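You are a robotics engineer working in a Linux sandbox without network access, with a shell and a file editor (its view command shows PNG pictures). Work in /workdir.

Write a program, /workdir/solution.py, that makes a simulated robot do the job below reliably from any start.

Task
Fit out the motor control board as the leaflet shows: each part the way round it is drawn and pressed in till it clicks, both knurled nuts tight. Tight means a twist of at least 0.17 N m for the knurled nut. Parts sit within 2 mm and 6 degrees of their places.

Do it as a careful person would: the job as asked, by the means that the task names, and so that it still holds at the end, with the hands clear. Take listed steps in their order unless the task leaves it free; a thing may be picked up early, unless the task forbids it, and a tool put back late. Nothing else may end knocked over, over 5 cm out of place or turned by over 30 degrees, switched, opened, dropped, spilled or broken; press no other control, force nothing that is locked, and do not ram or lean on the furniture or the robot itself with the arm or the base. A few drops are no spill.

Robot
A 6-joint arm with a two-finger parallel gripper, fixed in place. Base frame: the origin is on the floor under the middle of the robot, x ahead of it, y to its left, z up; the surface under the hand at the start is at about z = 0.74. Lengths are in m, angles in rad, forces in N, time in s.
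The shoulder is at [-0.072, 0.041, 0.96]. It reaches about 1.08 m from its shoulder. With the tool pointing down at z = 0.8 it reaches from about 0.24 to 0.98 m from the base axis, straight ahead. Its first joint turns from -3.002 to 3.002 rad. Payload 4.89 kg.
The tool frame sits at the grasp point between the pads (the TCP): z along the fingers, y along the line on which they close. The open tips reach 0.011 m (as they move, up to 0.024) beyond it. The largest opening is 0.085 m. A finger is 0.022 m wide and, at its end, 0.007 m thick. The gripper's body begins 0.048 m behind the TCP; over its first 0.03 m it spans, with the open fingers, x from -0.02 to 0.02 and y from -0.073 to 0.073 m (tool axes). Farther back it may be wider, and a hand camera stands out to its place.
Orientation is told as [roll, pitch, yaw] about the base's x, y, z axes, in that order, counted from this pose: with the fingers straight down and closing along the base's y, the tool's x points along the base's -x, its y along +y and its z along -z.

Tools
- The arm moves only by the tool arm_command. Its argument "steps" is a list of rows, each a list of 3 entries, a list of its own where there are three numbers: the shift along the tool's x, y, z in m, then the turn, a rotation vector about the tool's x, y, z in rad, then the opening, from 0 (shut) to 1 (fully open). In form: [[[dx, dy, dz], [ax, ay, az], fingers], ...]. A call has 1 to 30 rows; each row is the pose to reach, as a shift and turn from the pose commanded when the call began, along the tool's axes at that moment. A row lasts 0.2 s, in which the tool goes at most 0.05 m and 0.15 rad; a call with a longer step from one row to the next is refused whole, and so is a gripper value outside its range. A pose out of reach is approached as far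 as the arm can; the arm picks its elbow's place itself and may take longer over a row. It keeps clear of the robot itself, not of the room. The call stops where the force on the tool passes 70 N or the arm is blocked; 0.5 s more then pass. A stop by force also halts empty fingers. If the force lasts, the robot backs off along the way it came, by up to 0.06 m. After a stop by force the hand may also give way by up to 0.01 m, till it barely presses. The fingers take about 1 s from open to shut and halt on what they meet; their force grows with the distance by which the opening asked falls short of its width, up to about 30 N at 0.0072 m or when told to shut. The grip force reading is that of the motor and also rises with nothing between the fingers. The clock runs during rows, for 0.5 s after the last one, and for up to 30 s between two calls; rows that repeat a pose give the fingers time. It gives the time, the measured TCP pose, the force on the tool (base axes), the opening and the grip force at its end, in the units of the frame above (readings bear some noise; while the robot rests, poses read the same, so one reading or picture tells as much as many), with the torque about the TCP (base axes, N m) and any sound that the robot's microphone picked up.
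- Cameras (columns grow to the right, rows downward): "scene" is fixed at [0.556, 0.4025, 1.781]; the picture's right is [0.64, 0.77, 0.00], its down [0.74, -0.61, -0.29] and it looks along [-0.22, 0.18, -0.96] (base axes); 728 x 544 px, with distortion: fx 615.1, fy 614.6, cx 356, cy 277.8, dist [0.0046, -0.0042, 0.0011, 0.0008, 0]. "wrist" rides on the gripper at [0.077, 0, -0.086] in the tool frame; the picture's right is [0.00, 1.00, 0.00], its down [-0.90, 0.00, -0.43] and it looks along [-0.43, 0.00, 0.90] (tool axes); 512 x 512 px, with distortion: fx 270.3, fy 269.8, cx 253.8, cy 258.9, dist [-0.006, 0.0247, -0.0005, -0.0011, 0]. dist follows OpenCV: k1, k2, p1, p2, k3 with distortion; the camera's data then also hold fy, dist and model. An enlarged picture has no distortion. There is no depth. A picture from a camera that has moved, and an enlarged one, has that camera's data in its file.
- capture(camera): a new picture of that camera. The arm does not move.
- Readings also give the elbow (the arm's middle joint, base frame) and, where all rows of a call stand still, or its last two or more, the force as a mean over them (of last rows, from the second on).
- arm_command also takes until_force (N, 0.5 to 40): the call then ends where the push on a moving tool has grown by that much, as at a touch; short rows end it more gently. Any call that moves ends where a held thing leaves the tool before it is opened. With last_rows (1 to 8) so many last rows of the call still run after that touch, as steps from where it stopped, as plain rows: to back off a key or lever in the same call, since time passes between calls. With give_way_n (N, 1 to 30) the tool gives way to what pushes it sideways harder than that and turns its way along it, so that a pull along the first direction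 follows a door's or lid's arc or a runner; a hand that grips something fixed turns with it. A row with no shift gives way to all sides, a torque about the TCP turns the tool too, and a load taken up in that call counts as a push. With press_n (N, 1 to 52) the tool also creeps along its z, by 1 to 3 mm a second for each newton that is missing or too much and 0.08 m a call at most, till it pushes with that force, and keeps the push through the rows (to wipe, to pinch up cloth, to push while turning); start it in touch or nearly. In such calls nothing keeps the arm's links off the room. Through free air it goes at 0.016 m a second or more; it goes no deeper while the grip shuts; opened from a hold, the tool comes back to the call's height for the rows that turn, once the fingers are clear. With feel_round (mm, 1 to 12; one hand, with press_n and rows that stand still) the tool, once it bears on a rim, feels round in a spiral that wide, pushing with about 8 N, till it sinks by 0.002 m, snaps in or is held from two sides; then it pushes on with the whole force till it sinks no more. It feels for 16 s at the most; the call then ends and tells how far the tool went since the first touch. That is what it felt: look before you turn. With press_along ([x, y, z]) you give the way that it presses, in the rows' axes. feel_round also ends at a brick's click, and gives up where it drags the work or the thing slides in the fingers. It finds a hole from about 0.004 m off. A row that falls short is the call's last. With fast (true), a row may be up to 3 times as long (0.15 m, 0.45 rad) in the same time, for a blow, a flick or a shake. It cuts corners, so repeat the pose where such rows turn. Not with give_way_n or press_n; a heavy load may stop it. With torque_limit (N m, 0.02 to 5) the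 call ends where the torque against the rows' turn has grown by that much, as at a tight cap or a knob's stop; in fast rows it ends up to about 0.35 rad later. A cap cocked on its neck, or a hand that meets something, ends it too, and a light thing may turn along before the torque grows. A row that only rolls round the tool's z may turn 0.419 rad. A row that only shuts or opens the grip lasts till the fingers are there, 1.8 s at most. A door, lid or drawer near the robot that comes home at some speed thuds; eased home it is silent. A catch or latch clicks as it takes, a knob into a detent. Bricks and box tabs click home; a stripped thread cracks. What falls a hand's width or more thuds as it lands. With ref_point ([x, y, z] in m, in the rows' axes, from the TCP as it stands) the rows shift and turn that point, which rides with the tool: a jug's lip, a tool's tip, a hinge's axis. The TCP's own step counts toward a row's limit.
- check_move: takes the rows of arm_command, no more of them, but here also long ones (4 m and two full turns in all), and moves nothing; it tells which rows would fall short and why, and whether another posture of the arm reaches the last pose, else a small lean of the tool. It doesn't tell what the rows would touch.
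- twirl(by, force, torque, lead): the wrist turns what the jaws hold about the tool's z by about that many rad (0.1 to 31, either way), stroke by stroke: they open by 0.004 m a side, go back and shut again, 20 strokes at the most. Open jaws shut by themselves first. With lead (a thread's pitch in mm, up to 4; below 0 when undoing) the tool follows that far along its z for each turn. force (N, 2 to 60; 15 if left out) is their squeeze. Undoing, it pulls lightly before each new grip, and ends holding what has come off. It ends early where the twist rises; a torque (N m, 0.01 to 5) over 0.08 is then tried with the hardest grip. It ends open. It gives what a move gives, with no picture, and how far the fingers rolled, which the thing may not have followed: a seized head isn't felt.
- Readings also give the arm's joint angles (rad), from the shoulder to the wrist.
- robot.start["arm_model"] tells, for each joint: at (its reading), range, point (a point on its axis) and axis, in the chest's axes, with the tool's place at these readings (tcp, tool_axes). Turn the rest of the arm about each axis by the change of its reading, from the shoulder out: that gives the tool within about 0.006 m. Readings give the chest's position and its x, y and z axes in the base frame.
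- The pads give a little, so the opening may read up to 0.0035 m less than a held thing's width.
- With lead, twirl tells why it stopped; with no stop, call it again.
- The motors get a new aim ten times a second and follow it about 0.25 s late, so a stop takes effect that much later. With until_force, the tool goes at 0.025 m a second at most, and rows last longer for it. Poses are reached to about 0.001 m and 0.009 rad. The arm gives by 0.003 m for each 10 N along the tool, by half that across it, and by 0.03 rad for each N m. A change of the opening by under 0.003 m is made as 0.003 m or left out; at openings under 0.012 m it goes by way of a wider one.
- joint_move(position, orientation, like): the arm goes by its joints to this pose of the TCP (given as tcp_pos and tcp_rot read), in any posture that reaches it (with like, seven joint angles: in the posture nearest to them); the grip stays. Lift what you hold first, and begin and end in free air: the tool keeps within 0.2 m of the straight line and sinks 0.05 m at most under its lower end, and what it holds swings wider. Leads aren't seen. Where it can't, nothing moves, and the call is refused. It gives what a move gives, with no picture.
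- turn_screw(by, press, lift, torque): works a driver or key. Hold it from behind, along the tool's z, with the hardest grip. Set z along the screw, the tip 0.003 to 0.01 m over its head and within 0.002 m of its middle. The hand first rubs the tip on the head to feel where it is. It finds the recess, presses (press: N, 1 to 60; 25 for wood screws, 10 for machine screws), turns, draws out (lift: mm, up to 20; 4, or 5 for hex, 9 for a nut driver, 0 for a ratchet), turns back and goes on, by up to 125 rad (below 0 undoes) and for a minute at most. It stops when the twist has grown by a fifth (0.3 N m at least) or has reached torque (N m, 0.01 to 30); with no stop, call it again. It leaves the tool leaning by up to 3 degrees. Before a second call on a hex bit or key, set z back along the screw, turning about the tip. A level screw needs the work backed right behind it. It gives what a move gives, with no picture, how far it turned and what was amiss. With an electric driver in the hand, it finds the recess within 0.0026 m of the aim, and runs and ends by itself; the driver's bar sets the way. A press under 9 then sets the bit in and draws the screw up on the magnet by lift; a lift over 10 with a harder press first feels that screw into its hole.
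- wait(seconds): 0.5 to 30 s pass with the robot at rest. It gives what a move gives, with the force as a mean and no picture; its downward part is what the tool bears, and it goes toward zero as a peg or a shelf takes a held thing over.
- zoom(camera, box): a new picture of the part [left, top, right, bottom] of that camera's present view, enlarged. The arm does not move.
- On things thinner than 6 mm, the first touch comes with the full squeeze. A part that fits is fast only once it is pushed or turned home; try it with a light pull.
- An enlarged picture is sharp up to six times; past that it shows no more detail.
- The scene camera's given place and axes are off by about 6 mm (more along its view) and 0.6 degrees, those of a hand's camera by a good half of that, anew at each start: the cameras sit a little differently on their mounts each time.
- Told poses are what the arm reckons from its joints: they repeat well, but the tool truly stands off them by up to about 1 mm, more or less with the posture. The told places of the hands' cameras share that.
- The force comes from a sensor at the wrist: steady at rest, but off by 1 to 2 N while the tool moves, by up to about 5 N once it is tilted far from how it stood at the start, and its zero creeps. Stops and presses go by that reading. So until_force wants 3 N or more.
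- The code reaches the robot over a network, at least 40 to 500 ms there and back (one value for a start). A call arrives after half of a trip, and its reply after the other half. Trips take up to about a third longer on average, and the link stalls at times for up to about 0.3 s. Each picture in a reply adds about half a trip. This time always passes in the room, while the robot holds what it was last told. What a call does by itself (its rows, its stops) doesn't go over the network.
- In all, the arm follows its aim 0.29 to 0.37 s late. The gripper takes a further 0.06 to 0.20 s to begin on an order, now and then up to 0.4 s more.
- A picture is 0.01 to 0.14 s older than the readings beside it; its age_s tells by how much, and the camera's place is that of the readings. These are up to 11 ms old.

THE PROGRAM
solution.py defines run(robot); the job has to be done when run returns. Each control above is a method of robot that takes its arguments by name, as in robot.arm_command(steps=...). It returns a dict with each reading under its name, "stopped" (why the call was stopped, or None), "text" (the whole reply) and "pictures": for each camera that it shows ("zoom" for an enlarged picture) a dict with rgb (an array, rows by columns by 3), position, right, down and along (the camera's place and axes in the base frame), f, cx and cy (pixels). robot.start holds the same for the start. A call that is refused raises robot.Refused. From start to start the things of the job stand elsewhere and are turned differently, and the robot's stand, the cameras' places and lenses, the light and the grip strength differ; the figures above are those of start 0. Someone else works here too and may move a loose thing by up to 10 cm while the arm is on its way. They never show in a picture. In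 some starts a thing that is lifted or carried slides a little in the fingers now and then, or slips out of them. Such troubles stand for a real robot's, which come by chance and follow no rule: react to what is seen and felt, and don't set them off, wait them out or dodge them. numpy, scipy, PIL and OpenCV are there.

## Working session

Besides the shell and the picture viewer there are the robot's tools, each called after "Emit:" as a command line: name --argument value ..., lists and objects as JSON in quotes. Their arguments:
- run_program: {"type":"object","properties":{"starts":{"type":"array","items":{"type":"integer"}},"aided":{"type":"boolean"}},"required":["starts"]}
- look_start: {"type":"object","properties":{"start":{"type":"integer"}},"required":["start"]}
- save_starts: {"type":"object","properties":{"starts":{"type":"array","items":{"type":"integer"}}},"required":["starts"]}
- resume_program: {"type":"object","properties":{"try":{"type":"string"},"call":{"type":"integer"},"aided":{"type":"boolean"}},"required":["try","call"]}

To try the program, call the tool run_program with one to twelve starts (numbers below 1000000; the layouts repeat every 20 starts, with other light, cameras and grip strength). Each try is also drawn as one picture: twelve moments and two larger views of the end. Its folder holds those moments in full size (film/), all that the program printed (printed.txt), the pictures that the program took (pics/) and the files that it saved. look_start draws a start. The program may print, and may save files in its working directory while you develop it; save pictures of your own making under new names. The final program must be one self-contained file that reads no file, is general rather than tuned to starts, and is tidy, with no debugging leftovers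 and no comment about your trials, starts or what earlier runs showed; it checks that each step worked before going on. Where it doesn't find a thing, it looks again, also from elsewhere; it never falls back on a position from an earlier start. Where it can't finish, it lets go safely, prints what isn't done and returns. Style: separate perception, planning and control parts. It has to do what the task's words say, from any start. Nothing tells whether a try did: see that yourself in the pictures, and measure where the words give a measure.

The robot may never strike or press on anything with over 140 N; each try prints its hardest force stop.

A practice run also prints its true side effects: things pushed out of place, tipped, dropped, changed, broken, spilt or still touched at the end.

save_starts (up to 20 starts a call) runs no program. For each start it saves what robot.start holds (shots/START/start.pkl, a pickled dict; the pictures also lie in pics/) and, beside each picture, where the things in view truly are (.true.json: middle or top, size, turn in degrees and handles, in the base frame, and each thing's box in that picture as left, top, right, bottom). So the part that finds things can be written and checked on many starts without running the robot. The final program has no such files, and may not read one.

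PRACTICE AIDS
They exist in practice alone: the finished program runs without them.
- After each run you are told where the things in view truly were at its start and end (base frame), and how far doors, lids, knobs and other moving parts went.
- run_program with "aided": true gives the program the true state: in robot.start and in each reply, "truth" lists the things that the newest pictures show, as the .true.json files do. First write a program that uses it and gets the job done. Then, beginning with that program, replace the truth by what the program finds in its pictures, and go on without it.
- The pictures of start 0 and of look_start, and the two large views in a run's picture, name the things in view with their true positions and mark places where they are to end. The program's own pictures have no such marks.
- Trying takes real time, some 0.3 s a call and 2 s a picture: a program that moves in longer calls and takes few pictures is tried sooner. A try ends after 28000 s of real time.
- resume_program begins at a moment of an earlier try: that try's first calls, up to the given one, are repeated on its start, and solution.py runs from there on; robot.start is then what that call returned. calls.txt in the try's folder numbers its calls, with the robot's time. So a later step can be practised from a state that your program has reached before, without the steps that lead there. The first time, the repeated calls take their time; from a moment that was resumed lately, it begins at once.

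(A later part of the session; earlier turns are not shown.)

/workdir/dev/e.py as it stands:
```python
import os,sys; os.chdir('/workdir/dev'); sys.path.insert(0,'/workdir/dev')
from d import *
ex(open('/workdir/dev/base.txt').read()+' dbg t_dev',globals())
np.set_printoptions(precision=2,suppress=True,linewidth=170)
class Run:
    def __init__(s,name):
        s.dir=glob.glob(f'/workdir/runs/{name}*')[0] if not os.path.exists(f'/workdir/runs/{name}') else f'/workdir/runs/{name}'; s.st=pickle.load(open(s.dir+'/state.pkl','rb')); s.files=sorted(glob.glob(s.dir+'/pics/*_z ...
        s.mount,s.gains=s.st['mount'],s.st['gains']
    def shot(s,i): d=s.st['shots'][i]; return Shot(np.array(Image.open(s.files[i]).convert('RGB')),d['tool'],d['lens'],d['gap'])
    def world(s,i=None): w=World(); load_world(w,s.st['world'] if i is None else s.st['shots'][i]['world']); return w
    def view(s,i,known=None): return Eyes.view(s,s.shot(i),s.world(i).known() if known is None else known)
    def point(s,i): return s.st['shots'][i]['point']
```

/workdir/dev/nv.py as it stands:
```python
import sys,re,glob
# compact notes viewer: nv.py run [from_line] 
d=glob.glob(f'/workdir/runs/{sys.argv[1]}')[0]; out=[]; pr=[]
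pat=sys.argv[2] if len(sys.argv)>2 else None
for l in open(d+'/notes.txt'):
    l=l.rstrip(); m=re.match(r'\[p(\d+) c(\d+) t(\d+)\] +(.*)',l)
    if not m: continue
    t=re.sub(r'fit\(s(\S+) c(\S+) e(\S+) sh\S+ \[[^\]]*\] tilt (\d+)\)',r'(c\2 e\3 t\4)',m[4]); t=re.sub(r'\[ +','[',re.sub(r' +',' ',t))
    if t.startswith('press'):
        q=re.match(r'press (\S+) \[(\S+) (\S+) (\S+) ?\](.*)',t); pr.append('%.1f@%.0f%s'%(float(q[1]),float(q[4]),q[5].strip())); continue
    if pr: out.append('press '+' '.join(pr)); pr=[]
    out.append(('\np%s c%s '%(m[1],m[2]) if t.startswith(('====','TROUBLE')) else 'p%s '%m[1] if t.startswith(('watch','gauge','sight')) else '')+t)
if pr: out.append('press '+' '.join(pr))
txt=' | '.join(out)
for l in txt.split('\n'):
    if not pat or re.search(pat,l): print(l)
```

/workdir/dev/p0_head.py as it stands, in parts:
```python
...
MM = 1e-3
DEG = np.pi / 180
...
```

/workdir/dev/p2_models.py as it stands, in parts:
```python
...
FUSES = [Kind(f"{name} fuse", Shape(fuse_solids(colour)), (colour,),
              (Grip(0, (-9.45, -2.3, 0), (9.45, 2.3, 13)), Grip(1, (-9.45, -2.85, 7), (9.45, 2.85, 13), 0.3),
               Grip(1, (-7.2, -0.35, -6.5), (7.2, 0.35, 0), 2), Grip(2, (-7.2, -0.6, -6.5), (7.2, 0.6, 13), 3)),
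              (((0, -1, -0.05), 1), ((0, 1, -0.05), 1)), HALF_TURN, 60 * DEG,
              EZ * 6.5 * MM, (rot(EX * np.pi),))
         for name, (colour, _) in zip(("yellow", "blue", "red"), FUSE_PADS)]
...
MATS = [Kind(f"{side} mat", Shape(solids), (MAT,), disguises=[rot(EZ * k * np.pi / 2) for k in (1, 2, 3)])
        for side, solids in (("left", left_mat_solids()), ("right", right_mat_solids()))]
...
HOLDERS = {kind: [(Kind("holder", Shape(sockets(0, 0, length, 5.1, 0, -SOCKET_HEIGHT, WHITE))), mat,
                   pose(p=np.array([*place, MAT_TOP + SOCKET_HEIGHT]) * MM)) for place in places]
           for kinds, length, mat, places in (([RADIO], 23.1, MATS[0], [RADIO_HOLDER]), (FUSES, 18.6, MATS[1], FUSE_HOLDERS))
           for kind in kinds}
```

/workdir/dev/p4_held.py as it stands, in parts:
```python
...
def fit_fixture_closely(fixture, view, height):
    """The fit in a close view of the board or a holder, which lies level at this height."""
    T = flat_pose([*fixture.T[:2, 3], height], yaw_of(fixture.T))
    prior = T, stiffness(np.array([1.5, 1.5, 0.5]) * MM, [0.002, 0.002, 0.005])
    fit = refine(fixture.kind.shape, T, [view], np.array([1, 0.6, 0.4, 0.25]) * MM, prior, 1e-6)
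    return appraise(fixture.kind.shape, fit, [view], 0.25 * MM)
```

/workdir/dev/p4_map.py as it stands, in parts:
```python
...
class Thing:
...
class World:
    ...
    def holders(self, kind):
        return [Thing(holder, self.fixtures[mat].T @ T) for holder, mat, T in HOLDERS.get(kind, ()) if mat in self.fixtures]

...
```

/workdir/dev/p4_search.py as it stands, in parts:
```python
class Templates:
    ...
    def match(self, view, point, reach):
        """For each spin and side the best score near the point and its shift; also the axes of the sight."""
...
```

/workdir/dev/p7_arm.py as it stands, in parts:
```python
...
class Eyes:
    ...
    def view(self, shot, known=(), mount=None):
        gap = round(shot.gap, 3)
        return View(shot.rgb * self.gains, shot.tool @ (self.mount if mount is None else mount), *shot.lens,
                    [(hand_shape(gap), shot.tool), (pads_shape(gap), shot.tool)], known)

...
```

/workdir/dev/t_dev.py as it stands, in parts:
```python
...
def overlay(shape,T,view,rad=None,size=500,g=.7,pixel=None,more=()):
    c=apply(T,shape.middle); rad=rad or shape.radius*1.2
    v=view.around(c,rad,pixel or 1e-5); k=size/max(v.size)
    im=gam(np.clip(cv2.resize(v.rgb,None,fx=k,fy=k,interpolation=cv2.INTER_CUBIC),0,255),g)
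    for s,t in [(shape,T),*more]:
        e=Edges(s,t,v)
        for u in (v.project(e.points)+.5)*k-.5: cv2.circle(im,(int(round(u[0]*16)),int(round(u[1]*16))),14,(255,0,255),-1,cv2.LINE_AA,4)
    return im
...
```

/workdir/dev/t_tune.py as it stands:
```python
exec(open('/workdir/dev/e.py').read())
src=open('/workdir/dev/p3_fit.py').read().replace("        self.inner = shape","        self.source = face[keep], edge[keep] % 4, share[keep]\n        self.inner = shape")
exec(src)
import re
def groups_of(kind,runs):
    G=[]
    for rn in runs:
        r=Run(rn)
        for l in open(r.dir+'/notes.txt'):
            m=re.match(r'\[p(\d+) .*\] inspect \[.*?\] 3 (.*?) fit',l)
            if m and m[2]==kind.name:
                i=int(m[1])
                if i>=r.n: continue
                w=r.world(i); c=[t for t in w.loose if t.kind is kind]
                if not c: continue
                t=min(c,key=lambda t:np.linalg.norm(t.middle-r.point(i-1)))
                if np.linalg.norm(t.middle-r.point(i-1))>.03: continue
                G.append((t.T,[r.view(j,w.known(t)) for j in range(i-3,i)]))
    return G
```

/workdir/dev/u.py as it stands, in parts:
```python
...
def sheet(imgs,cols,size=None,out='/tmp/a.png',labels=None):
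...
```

```bash
cd /workdir/dev; cat p8_survey.py
```

```text
class Survey:
    """Finds the fixtures and the loose parts, and keeps the world up to date."""
    ABOVE_ALL = 0.29

    def __init__(self, arm, eyes, world):
        self.arm, self.eyes, self.world = arm, eyes, world
        self.shots, self.map = [], None

    def find_fixtures(self):
        world = self.world
        self._glimpse()
        for margin in (0.15, 0.17, 0.25):
            self._fly_over(margin)
            self.eyes.gains = balance([shot.rgb for shot in self.shots])
            self._place_fixtures(BOARD, *MATS, LEAFLET)
            if len(world.fixtures) == 4 and not self._unseen(0.1).any():
                break
        if BOARD not in world.fixtures or LEAFLET not in world.fixtures:
            raise Trouble("the board and its leaflet were not found")
        self._calibrate()
        self._place_fixtures(*MATS, LEAFLET)

    def find_fixtures_again(self):
        self.world.board.doubt, self.shots = 0.0, []
        self._fly_over(0.17)
        self._place_fixtures(BOARD, *MATS)

    def _glimpse(self):
        """Finds board and mats roughly with the scene camera, swinging the arm aside if it hides them."""
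        start = self.arm.tool
        for swing in (-35, 35, -70, 70, None):
            view = self.eyes.scene()
            self.map = TableMap([view], view.on_plane(view.centre, self.world.table), 0.75, self.world.table)
            self._fit_fixtures(BOARD, *MATS)
            if BOARD in self.world.fixtures:
                return
            if swing is None:
                raise Trouble("the board was not found")
            with suppress(Trouble):
                aside = pose(p=SHOULDER_POINT) @ pose(rot(EZ * swing * DEG)) @ pose(p=-SHOULDER_POINT) @ start
                self.arm.travel(Space(self.world, headroom=self.ABOVE_ALL), aside)

    def _fit_fixtures(self, *kinds):
        world = self.world
        for kind in kinds:
            self.map.expect(world.known(*[world.fixtures.get(other) for other in kinds[kinds.index(kind):]]))
            allowed = self.map.distance(world.board.T[:3, 3]) < 0.28 if kind is LEAFLET else True
            fit = self.map.find_fixture(kind, allowed)
            if fit:
                world.fixtures[kind] = Thing(kind, fit.T, 8 * MM if kind is LEAFLET else 0.0)
        self.map.expect(world.known())

    def _place_fixtures(self, *kinds):
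        world = self.world
        self.map = TableMap([self.eyes.view(shot) for shot in self.shots], world.board.T[:3, 3], 0.72, world.table)
        self._fit_fixtures(*kinds)
        world.clutter = self.map.boxes(self.map.clutter() & ~self.map.near(self._work_things(), 0.02), 0.07)

    def _work_things(self):
        return [thing for kind, thing in self.world.fixtures.items() if kind is not LEAFLET]

    def _unseen(self, margin):
        """The cells round the work that no shot has shown from above."""
        cells = self.map.near(self._work_things(), margin) & (self.map.distance(SHOULDER_POINT) < 1.08)
        for shot in self.shots:
            view = View(shot.rgb, shot.tool @ self.eyes.mount, *shot.lens)
            cells &= ~view.shows(self.map.points, 12) | (self.map.distance(view.eye) > 0.33)
        return cells

    def _fly_over(self, margin):
        """Takes shots from high up till the table round the work is covered."""
        centres = self.map.near(self._work_things(), margin - 0.09)
        headroom = 0.1 if LEAFLET in self.world.fixtures else self.ABOVE_ALL
        for _ in range(24):
            gain = ndimage.uniform_filter(self._unseen(margin) * 1.0, int(0.32 / self.map.PITCH), mode="constant")
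            gain *= centres * (1 - 0.6 * self.map.distance(self.arm.tool[:3, 3]).clip(0, 1))
            if gain.max() < 0.008:
                return
            point = self.map.points[self.map.peaks(gain, 0, 1)[0]]
            centres &= self.map.distance(point) > 0.06
            self.shots += self.eyes.look(point, 0.21, 0.42, lean=5, headroom=headroom)

    def _calibrate(self):
        eyes, arm, world = self.eyes, self.arm, self.world
        boards = eyes.look(apply(world.board.T, 0.02 * EZ), 0.115, 0.25, 4, lean=25)
        if len(boards) < 2:
            raise Trouble("the board cannot be looked at closely")
        arm.set_gap(0.05)
        arm.rest()
        pads = [eyes.shoot(apply(arm.tool, [0, s * (arm.gap / 2 + 3 * MM), finger_tip(arm.gap) - 18 * MM]), 28 * MM)
                for s in (-1, 1)]
        eyes.mount, world.board.T = calibrate(MOUNT, world.board.T, [eyes.view(shot) for shot in boards],
                                              [eyes.view(shot) for shot in pads], arm.gap)
        world.table = world.board.T[2, 3]
        arm.set_gap(FULL_GAP)

    def find_parts(self, kinds, margins=(0.16, 0.16, 0.3)):
        """Looks for the missing parts of these kinds, each time afresh and farther out."""
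        for margin in margins:
            if not set(kinds) & set(self.world.missing()):
                return
            if not self.shots:
                self._fly_over(margin)
                self._place_fixtures()
            self.shots = []
            self._follow_hints(self.map, kinds, self.map.near(self._work_things(), margin) & ~self.map.clutter())

    def look_again(self, thing):
        """Finds anew a part that may not lie as it was thought to."""
        self.world.loose.remove(thing)
        if not self.inspect(thing.middle, [thing.kind], [thing.T]):
            self.find_near(thing.middle, thing.kind)

    def find_near(self, point, kind):
        """Looks for a part that was last at this point, from near by at first."""
        world = self.world
        for reach, distance, lean in ((0.06, 0.24, 5), (0.14, 0.32, 5), (0.14, 0.32, 22)):
            if kind not in world.missing():
                return
            reach += kind.shape.radius
            shots = self.eyes.look(np.r_[point[:2], world.table + 0.01], reach, distance, 1 if reach < 0.1 else 2, lean)
            if shots:
                table = TableMap([self.eyes.view(shot) for shot in shots], point, reach + 0.1, world.table)
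                self._follow_hints(table, [kind], table.distance(point) < reach)
        self.find_parts([kind], (0.16, 0.3))

    def _follow_hints(self, table, kinds, allowed):
        """Inspects the places where a map shows the colours of missing parts."""
        world = self.world
        table.expect(world.known())
        allowed = allowed & table.table_top()
        for kind in sorted(kinds, key=lambda kind: -kind.shape.area):
            misses = 0
            while kind in world.missing() and misses < 3:
                point = table.hint(kind, allowed)
                if point is None:
                    break
                thing = self.inspect(point, [other for other in world.missing() if (other is BRIDGE) == (kind is BRIDGE)])
                if thing is None:
                    misses += 1
                    allowed &= table.distance(point) > 0.8 * kind.shape.radius
                elif np.linalg.norm(thing.middle - point) < 10 * MM:
                    allowed &= table.distance(point) > 10 * MM
                table.expect(world.known())

    def inspect(self, point, kinds, hunches=()):
        """Looks closely at a point; the part that lies there is added to the world and returned."""
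        world, shots = self.world, []
        radius = max(kind.shape.radius for kind in kinds) + 16 * MM
        for count in (3, 2):
            shots = self.eyes.look(point, radius, 0.19 if radius < 0.05 else 0.24, count, taken=shots) + shots[:1]
            views = [self.eyes.view(shot, world.known()) for shot in shots]
            if sum(strange_area(view, point) for view in views) <= 60 * MM ** 2 * len(views):
                note("nothing at", point)
                return None
            found = identify(kinds, views, point, world.table, hunches)
            note("inspect", point, len(shots), found and (found[0].name, found[1]))
            if found:
                return world.add(found[0], found[1].T)
        return None

    def free_spots(self):
        """Points on bare table in easy reach where a part can be turned over, the handiest first."""
        table, world = self.map, self.world
        table.expect(world.known())
        bare = table.table_top() & ~table.clutter() & (table.strange() < 0.5) & ~table.near(world.fixtures.values(), 0)
        room = ndimage.distance_transform_edt(bare) * table.PITCH
        merit = 3 * np.minimum(room, 0.09) - 0.3 * table.distance(world.board.T[:3, 3])
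        merit -= np.maximum(np.abs(table.distance(SHOULDER_POINT) - 0.56) - 0.08, 0)
        cells = table.peaks(np.where(room > 0.035, merit, -np.inf), 0.055, 10)
        return [np.r_[table.points[cell][:2], world.table] for cell in cells if room[cell] > 0.035]
```

```bash
cd /workdir/dev; cat > t_hold.py <<'E'
exec(open('/workdir/dev/t_tune.py').read())
note=lambda *a:None
G=[]; ims=[]
for name in ('020_start0','020_start11','020_start14','020_start16','020_start6','020_start9','020_start8','020_start17'):
    r=Run(name); on=False; V={}
    w=r.world(0); print(name,'table %.1f'%(w.table*1e3),'mats',[round(w.fixtures[m].T[2,3]*1e3,1) for m in MATS],[round(np.arccos(w.fixtures[m].T[2,2])/DEG,2) for m in MATS])
    for l in open(r.dir+'/notes.txt'):
        if '====' in l: on='left 0 True' in l and 'fuse' in l
        m=re.match(r'\[p(\d+).*\] (fixture|  ?gauge)',l)
        if on and m and m[2]=='fixture':
            i=int(m[1])-1; w=r.world(i); hs=w.holders(FUSES[0]); p=r.point(i); k=np.argmin([np.linalg.norm((h.T[:3,3]-p)[:2]) for h in hs])
            v=r.view(i); 
            if (p-hs[k].T[:3,3])[2]>.035: V.setdefault(k,(hs[k].T,[]))[1].append(v)
    G+=[(name,T,vs) for T,vs in V.values()]
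pickle.dump(G,open('/tmp/G.pkl','wb'))
print([(n,len(v)) for n,T,v in G])
H=HOLDERS[FUSES[0]][0][0]
for n,T,vs in G[:6]:
    for v in vs[:2]:
        f=fit_fixture_closely(Thing(H,T),v,Run(n).world(0).table+16.7*MM); ims.append(overlay(H.shape,f.T,v,size=380,rad=14*MM,pixel=.12*MM))
sheet([cv2.resize(i,(380,380)) for i in ims],4)
E
OMP_NUM_THREADS=1 python3 t_hold.py
```

```text
020_start0 table 739.8 mats [np.float64(738.9), np.float64(739.1)] [np.float64(0.03), np.float64(0.01)]
020_start11 table 740.6 mats [np.float64(740.1), np.float64(740.2)] [np.float64(0.04), np.float64(0.04)]
020_start14 table 739.7 mats [np.float64(739.0), np.float64(738.2)] [np.float64(0.03), np.float64(0.01)]
020_start16 table 740.0 mats [np.float64(739.6), np.float64(738.9)] [np.float64(0.04), np.float64(0.02)]
020_start6 table 740.8 mats [np.float64(740.7), np.float64(739.6)] [np.float64(0.03), np.float64(0.01)]
020_start9 table 739.6 mats [np.float64(738.6), np.float64(738.2)] [np.float64(0.07), np.float64(0.03)]
020_start8 table 739.5 mats [np.float64(739.5), np.float64(738.1)] [np.float64(0.01), np.float64(0.04)]
020_start17 table 739.5 mats [np.float64(738.6), np.float64(738.5)] [np.float64(0.09), np.float64(0.06)]
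[('020_start0', 4), ('020_start11', 3), ('020_start14', 4), ('020_start16', 2), ('020_start6', 3), ('020_start6', 1), ('020_start9', 4), ('020_start17', 2)]
```

View /tmp/a.png

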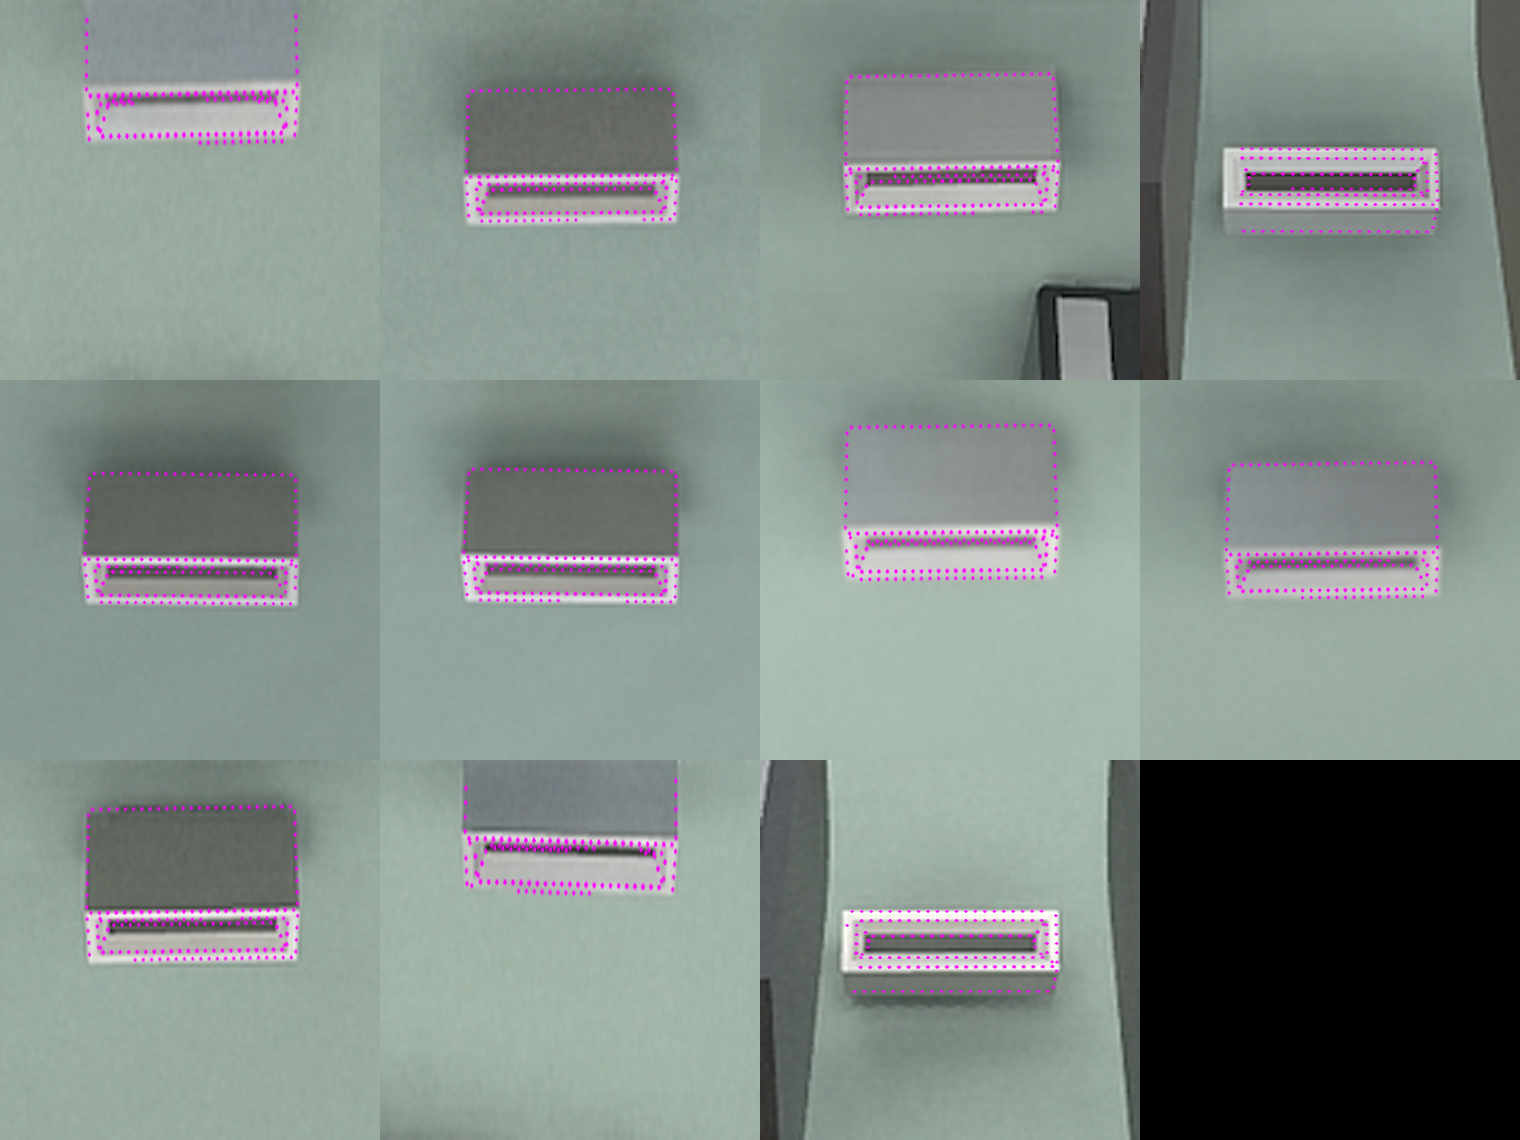

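```bash
cd /workdir/runs/020_start11; awk '$1>=253 && $1<=262' texts.txt | cut -c1-700
```

```text
253 arm_command {} rows 30 | clock: 441.5 / tcp_pos: [0.4623, -0.236, 0.8213] / tcp_rot: [0.34, 0.768, 3.077] / contact_force: [-0.9, -0.5, 1.6] / wrist_torque: [0.2, 0.07, 0.08] / finger_gap: 0.0288 / grasp_force: 0.0 / joint angles: [-1.009, 0.637, 0.0, 2.683, 4.086, 1.23, 2.475] / elbow: [0.1999, -0.21, 1.302] / joints allow a turn about the tool's z of: [0.524, -5.411] / chest position: [-0.0, 0.0, 0.96] / chest axes: [[1.0, 0.0, 0.0], [0.0, 1.0, 0.0], [0.0, 0.0, 1.0]]
254 arm_command {} rows 5 | clock: 443.4 / tcp_pos: [0.4581, -0.2449, 0.8204] / tcp_rot: [-0.002, 0.908, 2.606] / contact_force: [-0.8, -0.6, 0.3] / mean force: [-0.71, -0.46, 0.62] / wrist_torque: [0.16, -0.05, 0.1] / finger_gap: 0.0288 / grasp_force: 0.0 / joint angles: [-1.068, 0.754, 0.0, 2.688, 4.276, 1.157, 2.794] / elbow: [0.206, -0.2521, 1.2697] / joints allow a turn about the tool's z of: [0.175, -5.76] / chest position: [-0.0, 0.0, 0.96] / chest axes: [[1.0, 0.0, 0.0], [0.0, 1.0, 0.0], [0.0, 0.0, 1.0]]
256 arm_command {'until_force': 4} rows 17 | clock: 446.5 / tcp_pos: [0.4582, -0.2449, 0.7924] / tcp_rot: [0.002, 0.899, 2.599] / contact_force: [-0.5, -0.4, 1.0] / wrist_torque: [0.15, 0.04, 0.04] / finger_gap: 0.0288 / grasp_force: 0.1 / joint angles: [-1.059, 0.881, 0.0, 2.658, 4.369, 1.175, 2.801] / elbow: [0.227, -0.2819, 1.231] / out of reach, approached as far as the arm can: row 9 (row 9: the arm would meet the robot's body; short by 0.005 m and 0.0 rad) / joints allow a turn about the tool's z of: [0.175, -5.76] / chest position: [-0.0, 0.0, 0.96] / chest axes: [[1.0, 0.0, 0.0], [0.0, 1.0, 0.0], [0.0, 0.0, 1.0]]
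258 arm_command {'until_force': 4} rows 12 | clock: 447.9 / tcp_pos: [0.4582, -0.245, 0.7924] / tcp_rot: [0.002, 0.899, 2.599] / contact_force: [-0.5, -0.5, 1.1] / wrist_torque: [0.18, 0.05, 0.06] / finger_gap: 0.0288 / grasp_force: 0.1 / joint angles: [-1.059, 0.88, 0.0, 2.658, 4.369, 1.175, 2.801] / elbow: [0.2261, -0.282, 1.2309] / out of reach, approached as far as the arm can: row 1 (row 1: the arm would meet the robot's body; short by 0.004 m and 0.0 rad) / joints allow a turn about the tool's z of: [0.175, -5.76] / chest position: [-0.0, 0.0, 0.96] / chest axes: [[1.0, 0.0, 0.0], [0.0, 1.0, 0.0], [0.0, 0.0, 1.0]]
259 arm_command {'until_force': 3} rows 6 | clock: 449.8 / tcp_pos: [0.4582, -0.2449, 0.7912] / tcp_rot: [0.002, 0.899, 2.599] / contact_force: [-0.7, -0.4, 1.0] / wrist_torque: [0.15, 0.02, 0.07] / finger_gap: 0.0288 / grasp_force: 0.0 / joint angles: [-1.059, 0.885, 0.0, 2.656, 4.372, 1.175, 2.801] / elbow: [0.2269, -0.2831, 1.229] / out of reach, approached as far as the arm can: row 5 (row 5: the arm would meet the robot's body; short by 0.003 m and 0.0 rad) / joints allow a turn about the tool's z of: [0.175, -5.76] / chest position: [-0.0, 0.0, 0.96] / chest axes: [[1.0, 0.0, 0.0], [0.0, 1.0, 0.0], [0.0, 0.0, 1.0]]
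260 arm_command {} rows 3 | clock: 451.9 / tcp_pos: [0.4582, -0.2449, 0.7912] / tcp_rot: [0.002, 0.899, 2.599] / contact_force: [-0.8, -0.3, 1.1] / mean force: [-0.61, -0.37, 0.8] / wrist_torque: [0.16, 0.03, 0.06] / finger_gap: 0.0 / grasp_force: 31.1 / joint angles: [-1.059, 0.885, 0.0, 2.656, 4.372, 1.175, 2.801] / elbow: [0.2269, -0.2831, 1.229] / joints allow a turn about the tool's z of: [0.175, -5.76] / chest position: [-0.0, 0.0, 0.96] / chest axes: [[1.0, 0.0, 0.0], [0.0, 1.0, 0.0], [0.0, 0.0, 1.0]]
261 arm_command {} rows 3 | clock: 453.9 / tcp_pos: [0.4582, -0.2449, 0.7912] / tcp_rot: [0.002, 0.899, 2.599] / contact_force: [-0.7, -0.4, 1.0] / mean force: [-0.59, -0.35, 0.81] / wrist_torque: [0.16, 0.02, 0.06] / finger_gap: 0.0288 / grasp_force: 0.1 / joint angles: [-1.059, 0.885, 0.0, 2.656, 4.372, 1.175, 2.801] / elbow: [0.2269, -0.2831, 1.229] / joints allow a turn about the tool's z of: [0.175, -5.76] / chest position: [-0.0, 0.0, 0.96] / chest axes: [[1.0, 0.0, 0.0], [0.0, 1.0, 0.0], [0.0, 0.0, 1.0]]
262 arm_command {} rows 9 | clock: 456.6 / tcp_pos: [0.4562, -0.2436, 0.8507] / tcp_rot: [0.007, 0.929, 2.604] / contact_force: [-0.8, -0.8, 0.2] / wrist_torque: [0.16, -0.05, 0.08] / finger_gap: 0.0288 / grasp_force: 0.1 / joint angles: [-1.072, 0.628, 0.0, 2.717, 4.203, 1.159, 2.803] / elbow: [0.1861, -0.2161, 1.304] / joints allow a turn about the tool's z of: [0.175, -5.76] / chest position: [-0.0, 0.0, 0.96] / chest axes: [[1.0, 0.0, 0.0], [0.0, 1.0, 0.0], [0.0, 0.0, 1.0]]
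```

```bash
cd /workdir/dev; for s in 6 8 14 16 17; do echo "--- $s"; python3 nv.py 020_start$s | sed -e 's/| p[0-9]* sight[^|]*//g; s/| steady[^|]*//g; s/| p[0-9]* watch[^|]*//g; s/| fixture[^|]*//g; s/| twirl.*//' | cut -c1-330; done
```

```text
--- 6

p0 c1 ==== 10 yellow fuse lean 47 -40 left -1 True 18.90 28.90 5.66 | graze True [-1.3 1. -1.6] | gripped 18.70 18.90 [-0.3 -0.2 2.3] | press 5.5@0 5.6@2 4.9@4 4.8@6 4.3@8 3.9@9 3.0@10 2.3@13 2.1@14 1.9@15 -1.2@12snap | p6 gauge (c2.81 e1.00 t2) [0. -0.2 -0.3] | 
p6 c38 ==== 11 blue fuse lean 11 11 left 3 False 21.00 31.00 31.88 | graze True [-0.5 0.6 -1.8] | gripped 19.50 21.00 [0.4 0.4 1.3] | down True -0.34 [-0.3 -0.3 0.3] | inspect [447.4 386.1 743.2] 3 blue fuse (c2.51 e0.94 t87) | 
p11 c61 ==== 11 blue fuse lean 62 -25 left -1 True 18.90 28.90 7.15 | gripped 18.70 18.90 [0.9 -1.8 1.8] | press 5.6@0 5.6@3 5.4@4 5.2@7 4.7@9 4.5@12 3.3@12 2.8@13 2.3@15 -0.7@12snap | p17 gauge (c1.22 e0.99 t1) [0.2 0.1 -0.2] | 
p17 c93 ==== 12 red fuse lean 52 -35 left 0 True 18.90 28.90 11.75 | graze True [-0.5 0.5 -2. ] | gripped 19.20 18.90 [1.5 -1.8 1.7] | press -0.9@0 -1.0@3 | p23 gauge (c-1.86 e0.26 t6) [-0.1 1. -1. ] | 
p23 c118 TROUBLE the red fuse is not home | inspect [582.9 269.1 761.6] 3 red fuse (c2.55 e0.97 t87) | 
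p26 c125 ==== 12 red fuse lean 42 -45 left 0 True 18.90 28.90 11.70 | graze True [0.1 0.2 1. ] | gripped 18.70 18.90 [1.5 -1.4 0.9] | press -1.1@0 | p33 gauge (c-1.92 e0.22 t7) [2. -0.1 0.5] | 
p33 c153 TROUBLE the red fuse is not home | inspect [579.3 268.8 761.2] 3 red fuse (c2.57 e0.97 t87) | 
p36 c160 ==== 12 red fuse lean 47 -40 left 0 True 18.90 28.90 11.54 | graze True [-1.5 0.7 -0.7] | gripped 18.70 18.90 [-0.1 0.9 1.1] | press 4.6@-0 3.6@0 2.0@-0 1.0@-0 -0.1@-1 -1.4@1 | p42 gauge (c-2.02 e0.17 t9) [1.5 0.8 4.5] | 
p42 c188 TROUBLE the red fuse is not home | inspect [580.5 269.2 761.5] 3 red fuse (c2.62 e0.97 t87) | 
p45 c196 ==== 12 red fuse lean -32 55 left 0 True 18.90 28.90 11.77 | graze True [-1.1 0.2 -2.2] | gripped 18.70 18.90 [-0.4 0.2 1.1] | press -1.7@1 | p52 gauge (c2.38 e1.00 t1) [0.5 0.3 -1.2] | 
p52 c221 ==== 12 red fuse lean -0 0 left -1 True 5.70 15.70 1.05 | gripped 5.50 5.70 [-0.3 -0.2 0.1] | press 5.9@1 5.9@3 5.3@6 5.3@6 5.3@9 5.2@12 3.5@12 2.8@13 2.7@14 -0.6@12snap | p59 gauge (c1.16 e0.98 t1) [-0.4 -0.1 0.1] | 
p59 c255 ==== 13 relay lean -40 50 left 0 False 26.00 36.00 7.40 | gripped 26.00 26.00 [-0.5 -0.5 1.2] | down True -0.38 [-0. 0.1 1. ] | 
p63 c272 ==== 13 relay lean 0 -0 left -1 True 26.00 36.00 0.41 | gripped 26.00 26.00 [-0.2 -0.3 0.4] | press 6.0@-0 6.0@3 5.8@4 5.2@7 4.7@8 4.2@10 3.8@12 3.2@14 1.3@13 -0.1@12snap | p69 gauge (c1.70 e0.98 t1) [-0. -0.2 0. ] | 
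p69 c306 ==== 14 fan bridge lean 8 0 left -1 True 40.00 50.00 0.52 | gripped 39.50 40.00 [-0.2 -0.2 0.2] | press 2.9@1 2.7@2 1.9@4 1.7@6 1.6@9 | p75 gauge (c2.35 e0.96 t0) [-0.1 -0.6 0.9] | 
p75 c334 ==== 15 knurled nut lean 1 0 left -1 True 24.00 34.00 0.80 | gripped 24.80 24.00 [-0.4 0.1 0.2] | press 6.0@0 5.9@3 5.9@6 
p81 c362 ==== 16 knurled nut lean 1 0 left -1 True 24.00 34.00 0.87 | gripped 24.50 24.00 [-0.6 -0.2 0.5] | press 6.5@1 6.5@3 
--- 8

p0 c1 ==== 10 yellow fuse lean 55 55 left 3 False 24.00 27.50 37.14 | graze True [0.6 -0.5 -0.8] | gripped 13.10 24.00 [-1.2 -3.8 0.5] | down True 0.11 [0.4 0.2 -0.1] | inspect [538.4 136.6 742.1] 3 yellow fuse (c2.70 e0.97 t87) | 
p5 c26 ==== 10 yellow fuse lean -27 60 left -1 True 18.90 28.90 6.11 | graze True [-0.3 0.8 -1.2] | gripped 18.70 18.90 [-0.4 1.3 2.8] | press 5.9@0 5.9@3 5.5@5 5.2@7 4.6@9 4.5@12 3.3@12 2.8@14 -0.6@11snap | p11 gauge (c1.72 e1.00 t0) [-0.3 -0. -0.3] | 
p11 c60 ==== 11 blue fuse lean 51 -35 left -1 True 18.90 28.90 5.73 | graze True [-0.2 0.9 -0.8] | gripped 18.70 18.90 [-0.3 2.6 3.1] | press 5.7@0 5.7@3 5.1@5 4.9@6 4.8@8 4.6@10 3.1@12 3.0@13 2.5@15 -0.9@11snap | p18 gauge (c0.84 e0.97 t1) [-0. 0.1 -0.4] | 
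p18 c97 ==== 12 red fuse lean 51 -35 left -1 True 18.90 28.90 5.73 | graze True [-0.4 1.4 -1.5] | gripped 18.70 18.90 [0.3 -0.8 0.1] | press 5.3@1 5.3@3 5.1@4 4.9@6 4.5@8 4.2@10 3.3@10 2.6@12 2.4@13 -1.1@12snap | p25 gauge (c2.73 e0.98 t0) [-0.2 0.1 -0.3] | 
p25 c134 ==== 13 relay lean -39 50 left 0 False 26.00 36.00 7.66 | gripped 25.90 26.00 [0. 2.1 1.9] | down True 0.55 [-0.4 -0.2 0.7] | 
p29 c152 ==== 13 relay lean -0 0 left -1 True 26.00 36.00 0.41 | gripped 25.90 26.00 [0.1 -0.1 0.8] | press 6.6@0 6.6@3 6.4@4 6.0@6 5.5@8 5.0@9 4.5@12 3.9@13 3.6@15 0.7@13snap | p35 gauge (c1.25 e0.99 t0) [0.3 0.2 0.5] | 
p35 c186 ==== 14 fan bridge lean -0 0 left -1 True 40.00 50.00 0.49 | gripped 39.60 40.00 [0.1 -0.3 0.7] | press 0.9@1 0.6@2 0.3@5 0.3@6 0.3@9 | p41 gauge (c2.34 e0.93 t0) [-0.4 -0.4 0.7] | 
p41 c214 ==== 15 knurled nut lean 1 0 left -1 True 24.00 34.00 0.72 | gripped 24.50 24.00 [-0.2 -0.4 0.7] | press 6.3@-0 6.3@2 6.3@5 
p47 c242 ==== 16 knurled nut lean 1 0 left -1 True 24.00 34.00 0.73 | gripped 24.80 24.00 [-0.1 -0.6 0.1] | press 6.2@1 6.1@3 6.0@6 
--- 14

p0 c1 ==== 10 yellow fuse lean 22 22 left 3 False 23.00 33.00 32.00 | graze True [-0.3 -1. -1.1] | gripped 22.70 23.00 [0.9 -0.1 2.1] | down True 0.04 [0.1 -0.1 0.7] | inspect [259.6 528.9 742.3] 3 yellow fuse (c2.68 e0.97 t87) | 
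p5 c26 ==== 10 yellow fuse lean 52 -35 left -1 True 18.90 28.90 5.88 | graze True [-0.3 -0.7 -1.1] | gripped 18.90 18.90 [-0.4 1.2 4.5] | press 5.7@0 5.7@2 5.2@5 5.0@6 4.9@8 4.5@11 3.6@11 3.3@13 2.9@14 -0.5@12snap | p13 gauge (c2.90 e1.00 t3) [-0.3 0.2 0. ] | 
p13 c66 ==== 11 blue fuse lean 53 -35 left 0 True 18.90 28.90 11.84 | graze True [-0. -1.5 -1.6] | gripped 18.90 18.90 [2.4 -1.6 -0.6] | press 6.0@0 6.0@2 6.0@7 6.0@9 | press -0.5@0 -0.6@2 -0.6@6 -0.6@8 | p22 gauge (c1.71 e0.76 t2) [0.1 0.1 -0.5] | 
p22 c111 ==== 11 blue fuse lean 0 0 left -1 True 5.70 15.70 1.03 | gripped 5.60 5.70 [-0.2 0.4 0.2] | press 6.2@0 6.2@2 5.7@5 5.6@6 4.9@9 4.8@10 4.0@11 3.6@13 3.0@15 -0.1@12snap | p28 gauge (c1.37 e0.94 t2) [0.2 -0.1 0.2] | 
p28 c144 ==== 12 red fuse lean 52 53 left 1 False 18.90 24.90 18.29 | graze True [0.3 -0.6 -1.2] | gripped 18.90 18.90 [1.8 -2.1 -1.7] | down True -0.29 [-0.3 -0. 1.3] | 
p32 c165 ==== 12 red fuse lean 52 -35 left 0 True 18.90 28.90 11.79 | graze True [0.1 -0.7 -1.4] | gripped 18.90 18.90 [0.8 -1.6 -1.1] | 
p36 c179 TROUBLE the part sits too far askew in the jaws | down True -6.90 [0.2 0.3 -0.1] | inspect [259.6 528.9 742.2] 3 red fuse (c2.74 e0.97 t87) | 
p39 c195 ==== 12 red fuse lean 52 -35 left 0 True 18.90 28.90 11.77 | graze True [-0.5 0. -1.1] | gripped 18.90 18.90 [-0.3 1.3 3.8] | 
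p44 c213 TROUBLE the part sits too far askew in the jaws | down True -5.98 [0.1 -0. 0.5] | inspect [259.6 528.9 742.2] 3 red fuse (c2.68 e0.96 t87) | 
p47 c230 ==== 12 red fuse lean -32 55 left 0 True 18.90 28.90 12.19 | graze True [0.4 -0.9 -1.5] | gripped 18.90 18.90 [0.6 -0.8 -0.5] | press -1.4@3 | p53 gauge (c2.52 e1.00 t1) [0.1 0. -0.5] | 
p53 c256 ==== 12 red fuse lean -0 0 left -1 True 5.70 15.70 1.03 | gripped 5.60 5.70 [-0.1 0. -0. ] | press 5.5@-0 5.5@2 4.7@4 5.0@5 5.0@7 4.3@9 4.1@10 2.9@11 2.2@13 2.0@14 -1.2@11snap | p59 gauge (c1.19 e0.98 t1) [-0.4 0. -0.1] | 
p59 c290 ==== 13 relay lean -40 50 left 0 False 26.00 36.00 7.42 | gripped 26.00 26.00 [-0.8 -0.3 -1. ] | down True 0.33 [0. 0.5 1.1] | 
p63 c307 ==== 13 relay lean 0 -0 left -1 True 26.00 36.00 0.41 | gripped 26.00 26.00 [0.3 0.1 0.3] | press 7.0@1 7.0@3 6.9@5 6.9@9 6.6@10 6.3@12 5.2@12 4.8@14 4.0@15 1.0@13snap | p70 gauge (c1.75 e0.99 t1) [-0.1 -0. 0.7] | 
p70 c341 ==== 14 fan bridge lean -9 -20 left -1 True 40.00 50.00 2.50 | gripped 39.60 40.00 [0.5 0.5 0.1] | press 15.9@-0 15.0@0 14.0@0 11.8@-0 10.5@-0 9.5@0 8.3@0 7.4@0 5.5@0 4.4@0 3.4@0 1.5@0 0.6@0 0.3@2 0.2@5 0.1@7 0.2@10 | p76 gauge (c2.50 e0.98 t0) [-0.2 -0.5 0.4] | 
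p76 c381 ==== 15 knurled nut lean 1 0 left -1 True 24.00 34.00 0.72 | gripped 24.80 24.00 [0.4 0.4 -0.2] | press 5.9@0 5.9@2 5.9@5 
p83 c413 ==== 16 knurled nut lean -1 0 left -1 True 24.00 34.00 0.72 | gripped 24.80 24.00 [0.6 0.3 0.1] | press 6.4@0 6.3@3 6.3@6 
--- 16

p0 c1 ==== 10 yellow fuse lean -33 -33 left 3 False 23.00 33.00 32.09 | gripped 20.10 23.00 [1.7 -0.9 2.4] | down True -0.12 [-0.2 0.1 0.7] | inspect [315. 578.8 746.3] 3 yellow fuse (c2.71 e0.96 t87) | 
p5 c23 ==== 10 yellow fuse lean 52 -35 left -1 True 18.90 28.90 5.97 | graze True [0.2 -1.1 -1.5] | gripped 18.90 18.90 [0.1 -1.1 2.5] | press 5.9@1 5.8@3 5.6@4 5.2@6 4.8@9 4.8@10 4.6@12 3.2@12 2.9@14 2.5@15 -0.5@12snap | p13 gauge (c2.89 e1.00 t2) [0.2 -0.4 0.2] | 
p13 c65 ==== 11 blue fuse lean 50 0 left 4 False 18.90 28.90 32.30 | 
p14 c69 TROUBLE the part does not lie as it did | inspect [425.4 699.9 749.8] 3 blue fuse (c1.54 e0.82 t180) | 
p17 c77 ==== 11 blue fuse lean -45 5 left 4 False 18.90 28.90 32.14 | 
p19 c83 TROUBLE the part does not lie as it did | inspect [425.4 700.2 750.2] 3 blue fuse (c1.69 e0.83 t179) | 
p22 c90 ==== 11 blue fuse lean 29 -21 left 4 False 18.90 28.90 32.84 | 
p23 c94 TROUBLE the part does not lie as it did | inspect [425.5 700.1 749.8] 3 blue fuse (c1.59 e0.82 t180) | 
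p26 c102 ==== 11 blue fuse lean -25 25 left 4 False 18.90 28.90 32.94 | gripped 18.90 18.90 [-0.1 -0.1 0.7] | down True 0.09 [-0. 0.1 0.3] | inspect [315. 578.8 748.4] 3 blue fuse (c2.74 e0.96 t87) | 
p31 c123 ==== 11 blue fuse lean 52 -35 left 0 True 18.90 28.90 11.80 | graze True [0.5 -0.6 -1.6] | gripped 18.90 18.90 [0.7 -1.1 2.3] | press 5.1@0 4.8@2 2.8@-0 0.8@-0 0.0@-0 -0.5@1 -0.6@4 -0.6@6 -0.6@8 | p37 gauge (c2.55 e0.76 t1) [-0.1 -0.1 -0.5] | 
p37 c157 ==== 11 blue fuse lean 0 0 left -1 True 5.70 15.70 1.05 | gripped 5.60 5.70 [0.3 0.2 0.3] | press 6.5@0 6.5@2 5.8@5 5.7@5 5.3@7 5.0@9 4.2@10 3.7@12 3.2@14 3.0@14 -0.3@13snap | p43 gauge (c1.42 e0.95 t1) [0.4 -0.1 0.5] | 
p43 c192 ==== 12 red fuse lean 52 -35 left 0 True 18.90 28.90 11.79 | graze True [0.2 -0.9 -1.3] | gripped 18.90 18.90 [1.5 -1.6 2.6] | 
p46 c204 TROUBLE the part slipped from the fingers | inspect [532.7 607.7 755. ] 3 red fuse (c2.68 e0.95 t87) | 
p50 c214 ==== 12 red fuse lean 52 -35 left 0 True 18.90 28.90 11.80 | graze True [0.7 -0.9 -1.1] | gripped 18.90 18.90 [-0. -1.1 2. ] | 
p53 c225 TROUBLE the part slipped from the fingers | inspect [527.5 685.2 755. ] 3 red fuse (c2.53 e0.94 t53) | 
p57 c235 ==== 12 red fuse lean 23 -30 left 0 True 18.90 28.90 10.38 | gripped 18.90 18.90 [-0.4 -0.5 0.1] | 
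p59 c242 TROUBLE the part slipped from the fingers | inspect [519.3 688.3 755. ] 3 red fuse (c2.68 e0.95 t87) | 
p63 c252 ==== 12 red fuse lean -2 -2 left 1 False 18.90 28.90 15.09 | gripped 18.90 18.90 [0.1 -0.1 0.9] | down True 0.16 [-0.3 0. -0.2] | 
p67 c270 ==== 12 red fuse lean 42 -45 left 0 True 18.90 28.90 12.07 | graze True [0.8 -0.6 0.1] | gripped 18.90 18.90 [0.3 -1.3 2.3] | 
p70 c282 TROUBLE the part slipped from the fingers | inspect [448.6 736.2 755. ] 3 red fuse (c2.70 e0.94 t87) | 
p76 c297 ==== 12 red fuse lean 42 -45 left 0 True 18.90 28.90 12.50 | gripped 18.90 18.90 [1.8 -1.7 2.4] | press -1.9@0 | p83 gauge (c-1.58 e0.19 t1) [0.1 -0.3 2.1] | 
p83 c320 TROUBLE the red fuse is not home | inspect [479.7 680. 760.3] 3 red fuse (c2.55 e0.97 t53) | 
p86 c327 ==== 12 red fuse lean 13 -40 left -1 True 18.90 28.90 6.51 | gripped 18.90 18.90 [-0.5 -0.1 0.7] | press 5.7@1 5.7@3 5.0@5 4.9@6 4.9@8 4.8@11 4.8@13 4.8@15 2.0@15 2.0@14 -1.4@13snap | p92 gauge (c2.74 e0.97 t2) [0. 0.2 -0.4] | 
p92 c361 ==== 13 relay lean -54 60 left 0 False 26.00 36.00 9.08 | 
p93 c365 TROUBLE the part does not lie as it did | inspect [459.9 628.2 758.1] 3 relay (c2.59 e0.90 t112) | 
p96 c373 ==== 13 relay lean -52 60 left 0 False 26.00 36.00 10.32 | gripped 26.00 26.00 [2.8 -2.3 2.6] | down True 0.32 [0.4 -0.1 0.6] | 
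p100 c391 ==== 13 relay lean 0 0 left -1 True 26.00 36.00 0.41 | gripped 26.00 26.00 [0.4 -0.3 0.7] | press 7.9@0 7.8@2 7.7@4 7.2@6 6.8@8 6.7@10 6.2@11 5.3@12 4.8@13 4.2@15 1.6@12snap | p107 gauge (c1.73 e0.99 t2) [0.2 0.3 1.6] | 
p107 c428 ==== 14 fan bridge lean -10 -10 left -1 True 40.00 50.00 1.67 | gripped 39.70 40.00 [1. -0.5 0.6] | press 0.3@1 0.3@3 0.3@7 | p114 gauge (c2.30 e0.98 t1) [0.3 0.1 0.7] | 
p114 c455 ==== 15 knurled nut lean 1 0 left -1 True 24.00 34.00 0.74 | gripped 24.50 24.00 [0.3 -0. 0.7] | press 11.7@0 10.4@0 9.5@0 7.6@0 6.0@-1 6.0@1 6.0@5 
p121 c489 ==== 16 knurled nut lean 1 0 left -1 True 24.00 34.00 1.36 | gripped 24.80 24.00 [-0. -0.1 0.3] | press 6.7@0 6.7@3 6.7@6 
--- 17

p0 c1 ==== 10 yellow fuse lean 47 -40 left -1 True 18.90 28.90 5.56 | graze True [1.7 0. -0.7] | gripped 19.20 18.90 [-1.4 0.5 1.7] | press 7.2@1 7.0@3 5.8@4 5.3@6 5.3@7 4.9@9 3.7@10 3.3@12 3.1@13 2.6@15 -0.6@12snap | p8 gauge (c2.85 e1.00 t2) [-0. -0. -0.2] | 
p8 c40 ==== 11 blue fuse lean 52 -35 left 0 True 18.90 28.90 11.80 | graze True [1.1 1.2 -1.5] | gripped 18.80 18.90 [-0.7 0.5 0.6] | press 5.5@0 5.4@2 5.4@6 5.4@9 | press -1.3@0 | p16 gauge (c2.55 e0.77 t0) [-0.1 0.1 -1.1] | 
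p16 c79 ==== 11 blue fuse lean 0 0 left -1 True 5.70 15.70 1.06 | gripped 5.60 5.70 [-0.2 0.1 -0.5] | press 6.3@1 6.3@3 5.5@5 5.5@6 5.2@8 5.0@10 4.9@12 3.6@11 2.8@14 -0.3@11snap | p22 gauge (c1.16 e0.93 t2) [0.1 0.4 0.1] | 
p22 c112 ==== 12 red fuse lean -44 -44 left 3 False 25.00 35.00 33.78 | graze True [0.5 -0.7 -2. ] | gripped 0.00 25.00 [-0.6 0.4 2.2] | 
p24 c122 TROUBLE the jaws did not close on the part | inspect [1015. 280.2 742.2] 3 red fuse (c2.61 e0.96 t87) | 
p27 c129 ==== 12 red fuse lean 55 55 left 3 False 23.00 29.00 35.96 | graze True [0.3 -0.7 -0.8] | gripped 19.60 23.00 [0.3 0.4 2.3] | down True 0.14 [-0.1 -0.7 1.4] | inspect [595.9 222.1 742. ] 3 red fuse (c2.67 e0.97 t86) | 
p32 c154 ==== 12 red fuse lean -31 55 left 0 True 18.90 28.90 12.13 | graze True [0. 0.4 -1.2] | gripped 18.80 18.90 [0.3 0.4 1.4] | press -0.6@-0 -1.2@2 | p39 gauge (c2.44 e1.00 t0) [0.1 0.2 -1.3] | 
p39 c180 ==== 12 red fuse lean 0 0 left -1 True 5.70 15.70 1.06 | gripped 5.60 5.70 [0.1 0.8 -0.8] | press 5.0@-0 5.0@2 4.3@4 4.2@6 3.8@7 3.4@8 3.2@11 2.4@12 1.9@14 -1.3@12snap | p45 gauge (c1.20 e0.97 t2) [0.3 -0.1 0.5] | 
p45 c214 ==== 13 relay lean -40 50 left 0 False 26.00 36.00 7.44 | gripped 26.00 26.00 [0.8 1.2 0.7] | down True 0.31 [-0.1 0.3 -0.7] | 
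p49 c232 ==== 13 relay lean 0 0 left -1 True 26.00 36.00 0.41 | gripped 26.00 26.00 [-0.7 0.1 0.3] | press 6.0@0 6.0@2 6.0@5 5.7@8 5.0@10 4.7@10 4.0@12 3.5@13 3.1@16 0.0@13snap | p55 gauge (c1.71 e0.99 t1) [0.3 -0.4 0.9] | 
p55 c266 ==== 14 fan bridge lean 1 0 left -1 True 40.00 50.00 0.50 | gripped 39.60 40.00 [-0.5 0.7 1.5] | press 0.5@3 0.4@6 0.4@8 | p61 gauge (c2.33 e0.97 t0) [-0.4 -0.7 0.3] | 
p61 c292 ==== 15 knurled nut lean -1 0 left -1 True 24.00 34.00 0.75 | gripped 24.80 24.00 [-0.2 0. -0. ] | press 5.9@1 5.9@3 
p67 c318 ==== 16 knurled nut lean -1 0 left -1 True 24.00 34.00 0.75 | gripped 24.40 24.00 [0.1 0.5 0.1] | press 6.4@-0 6.4@2 6.4@4 
```

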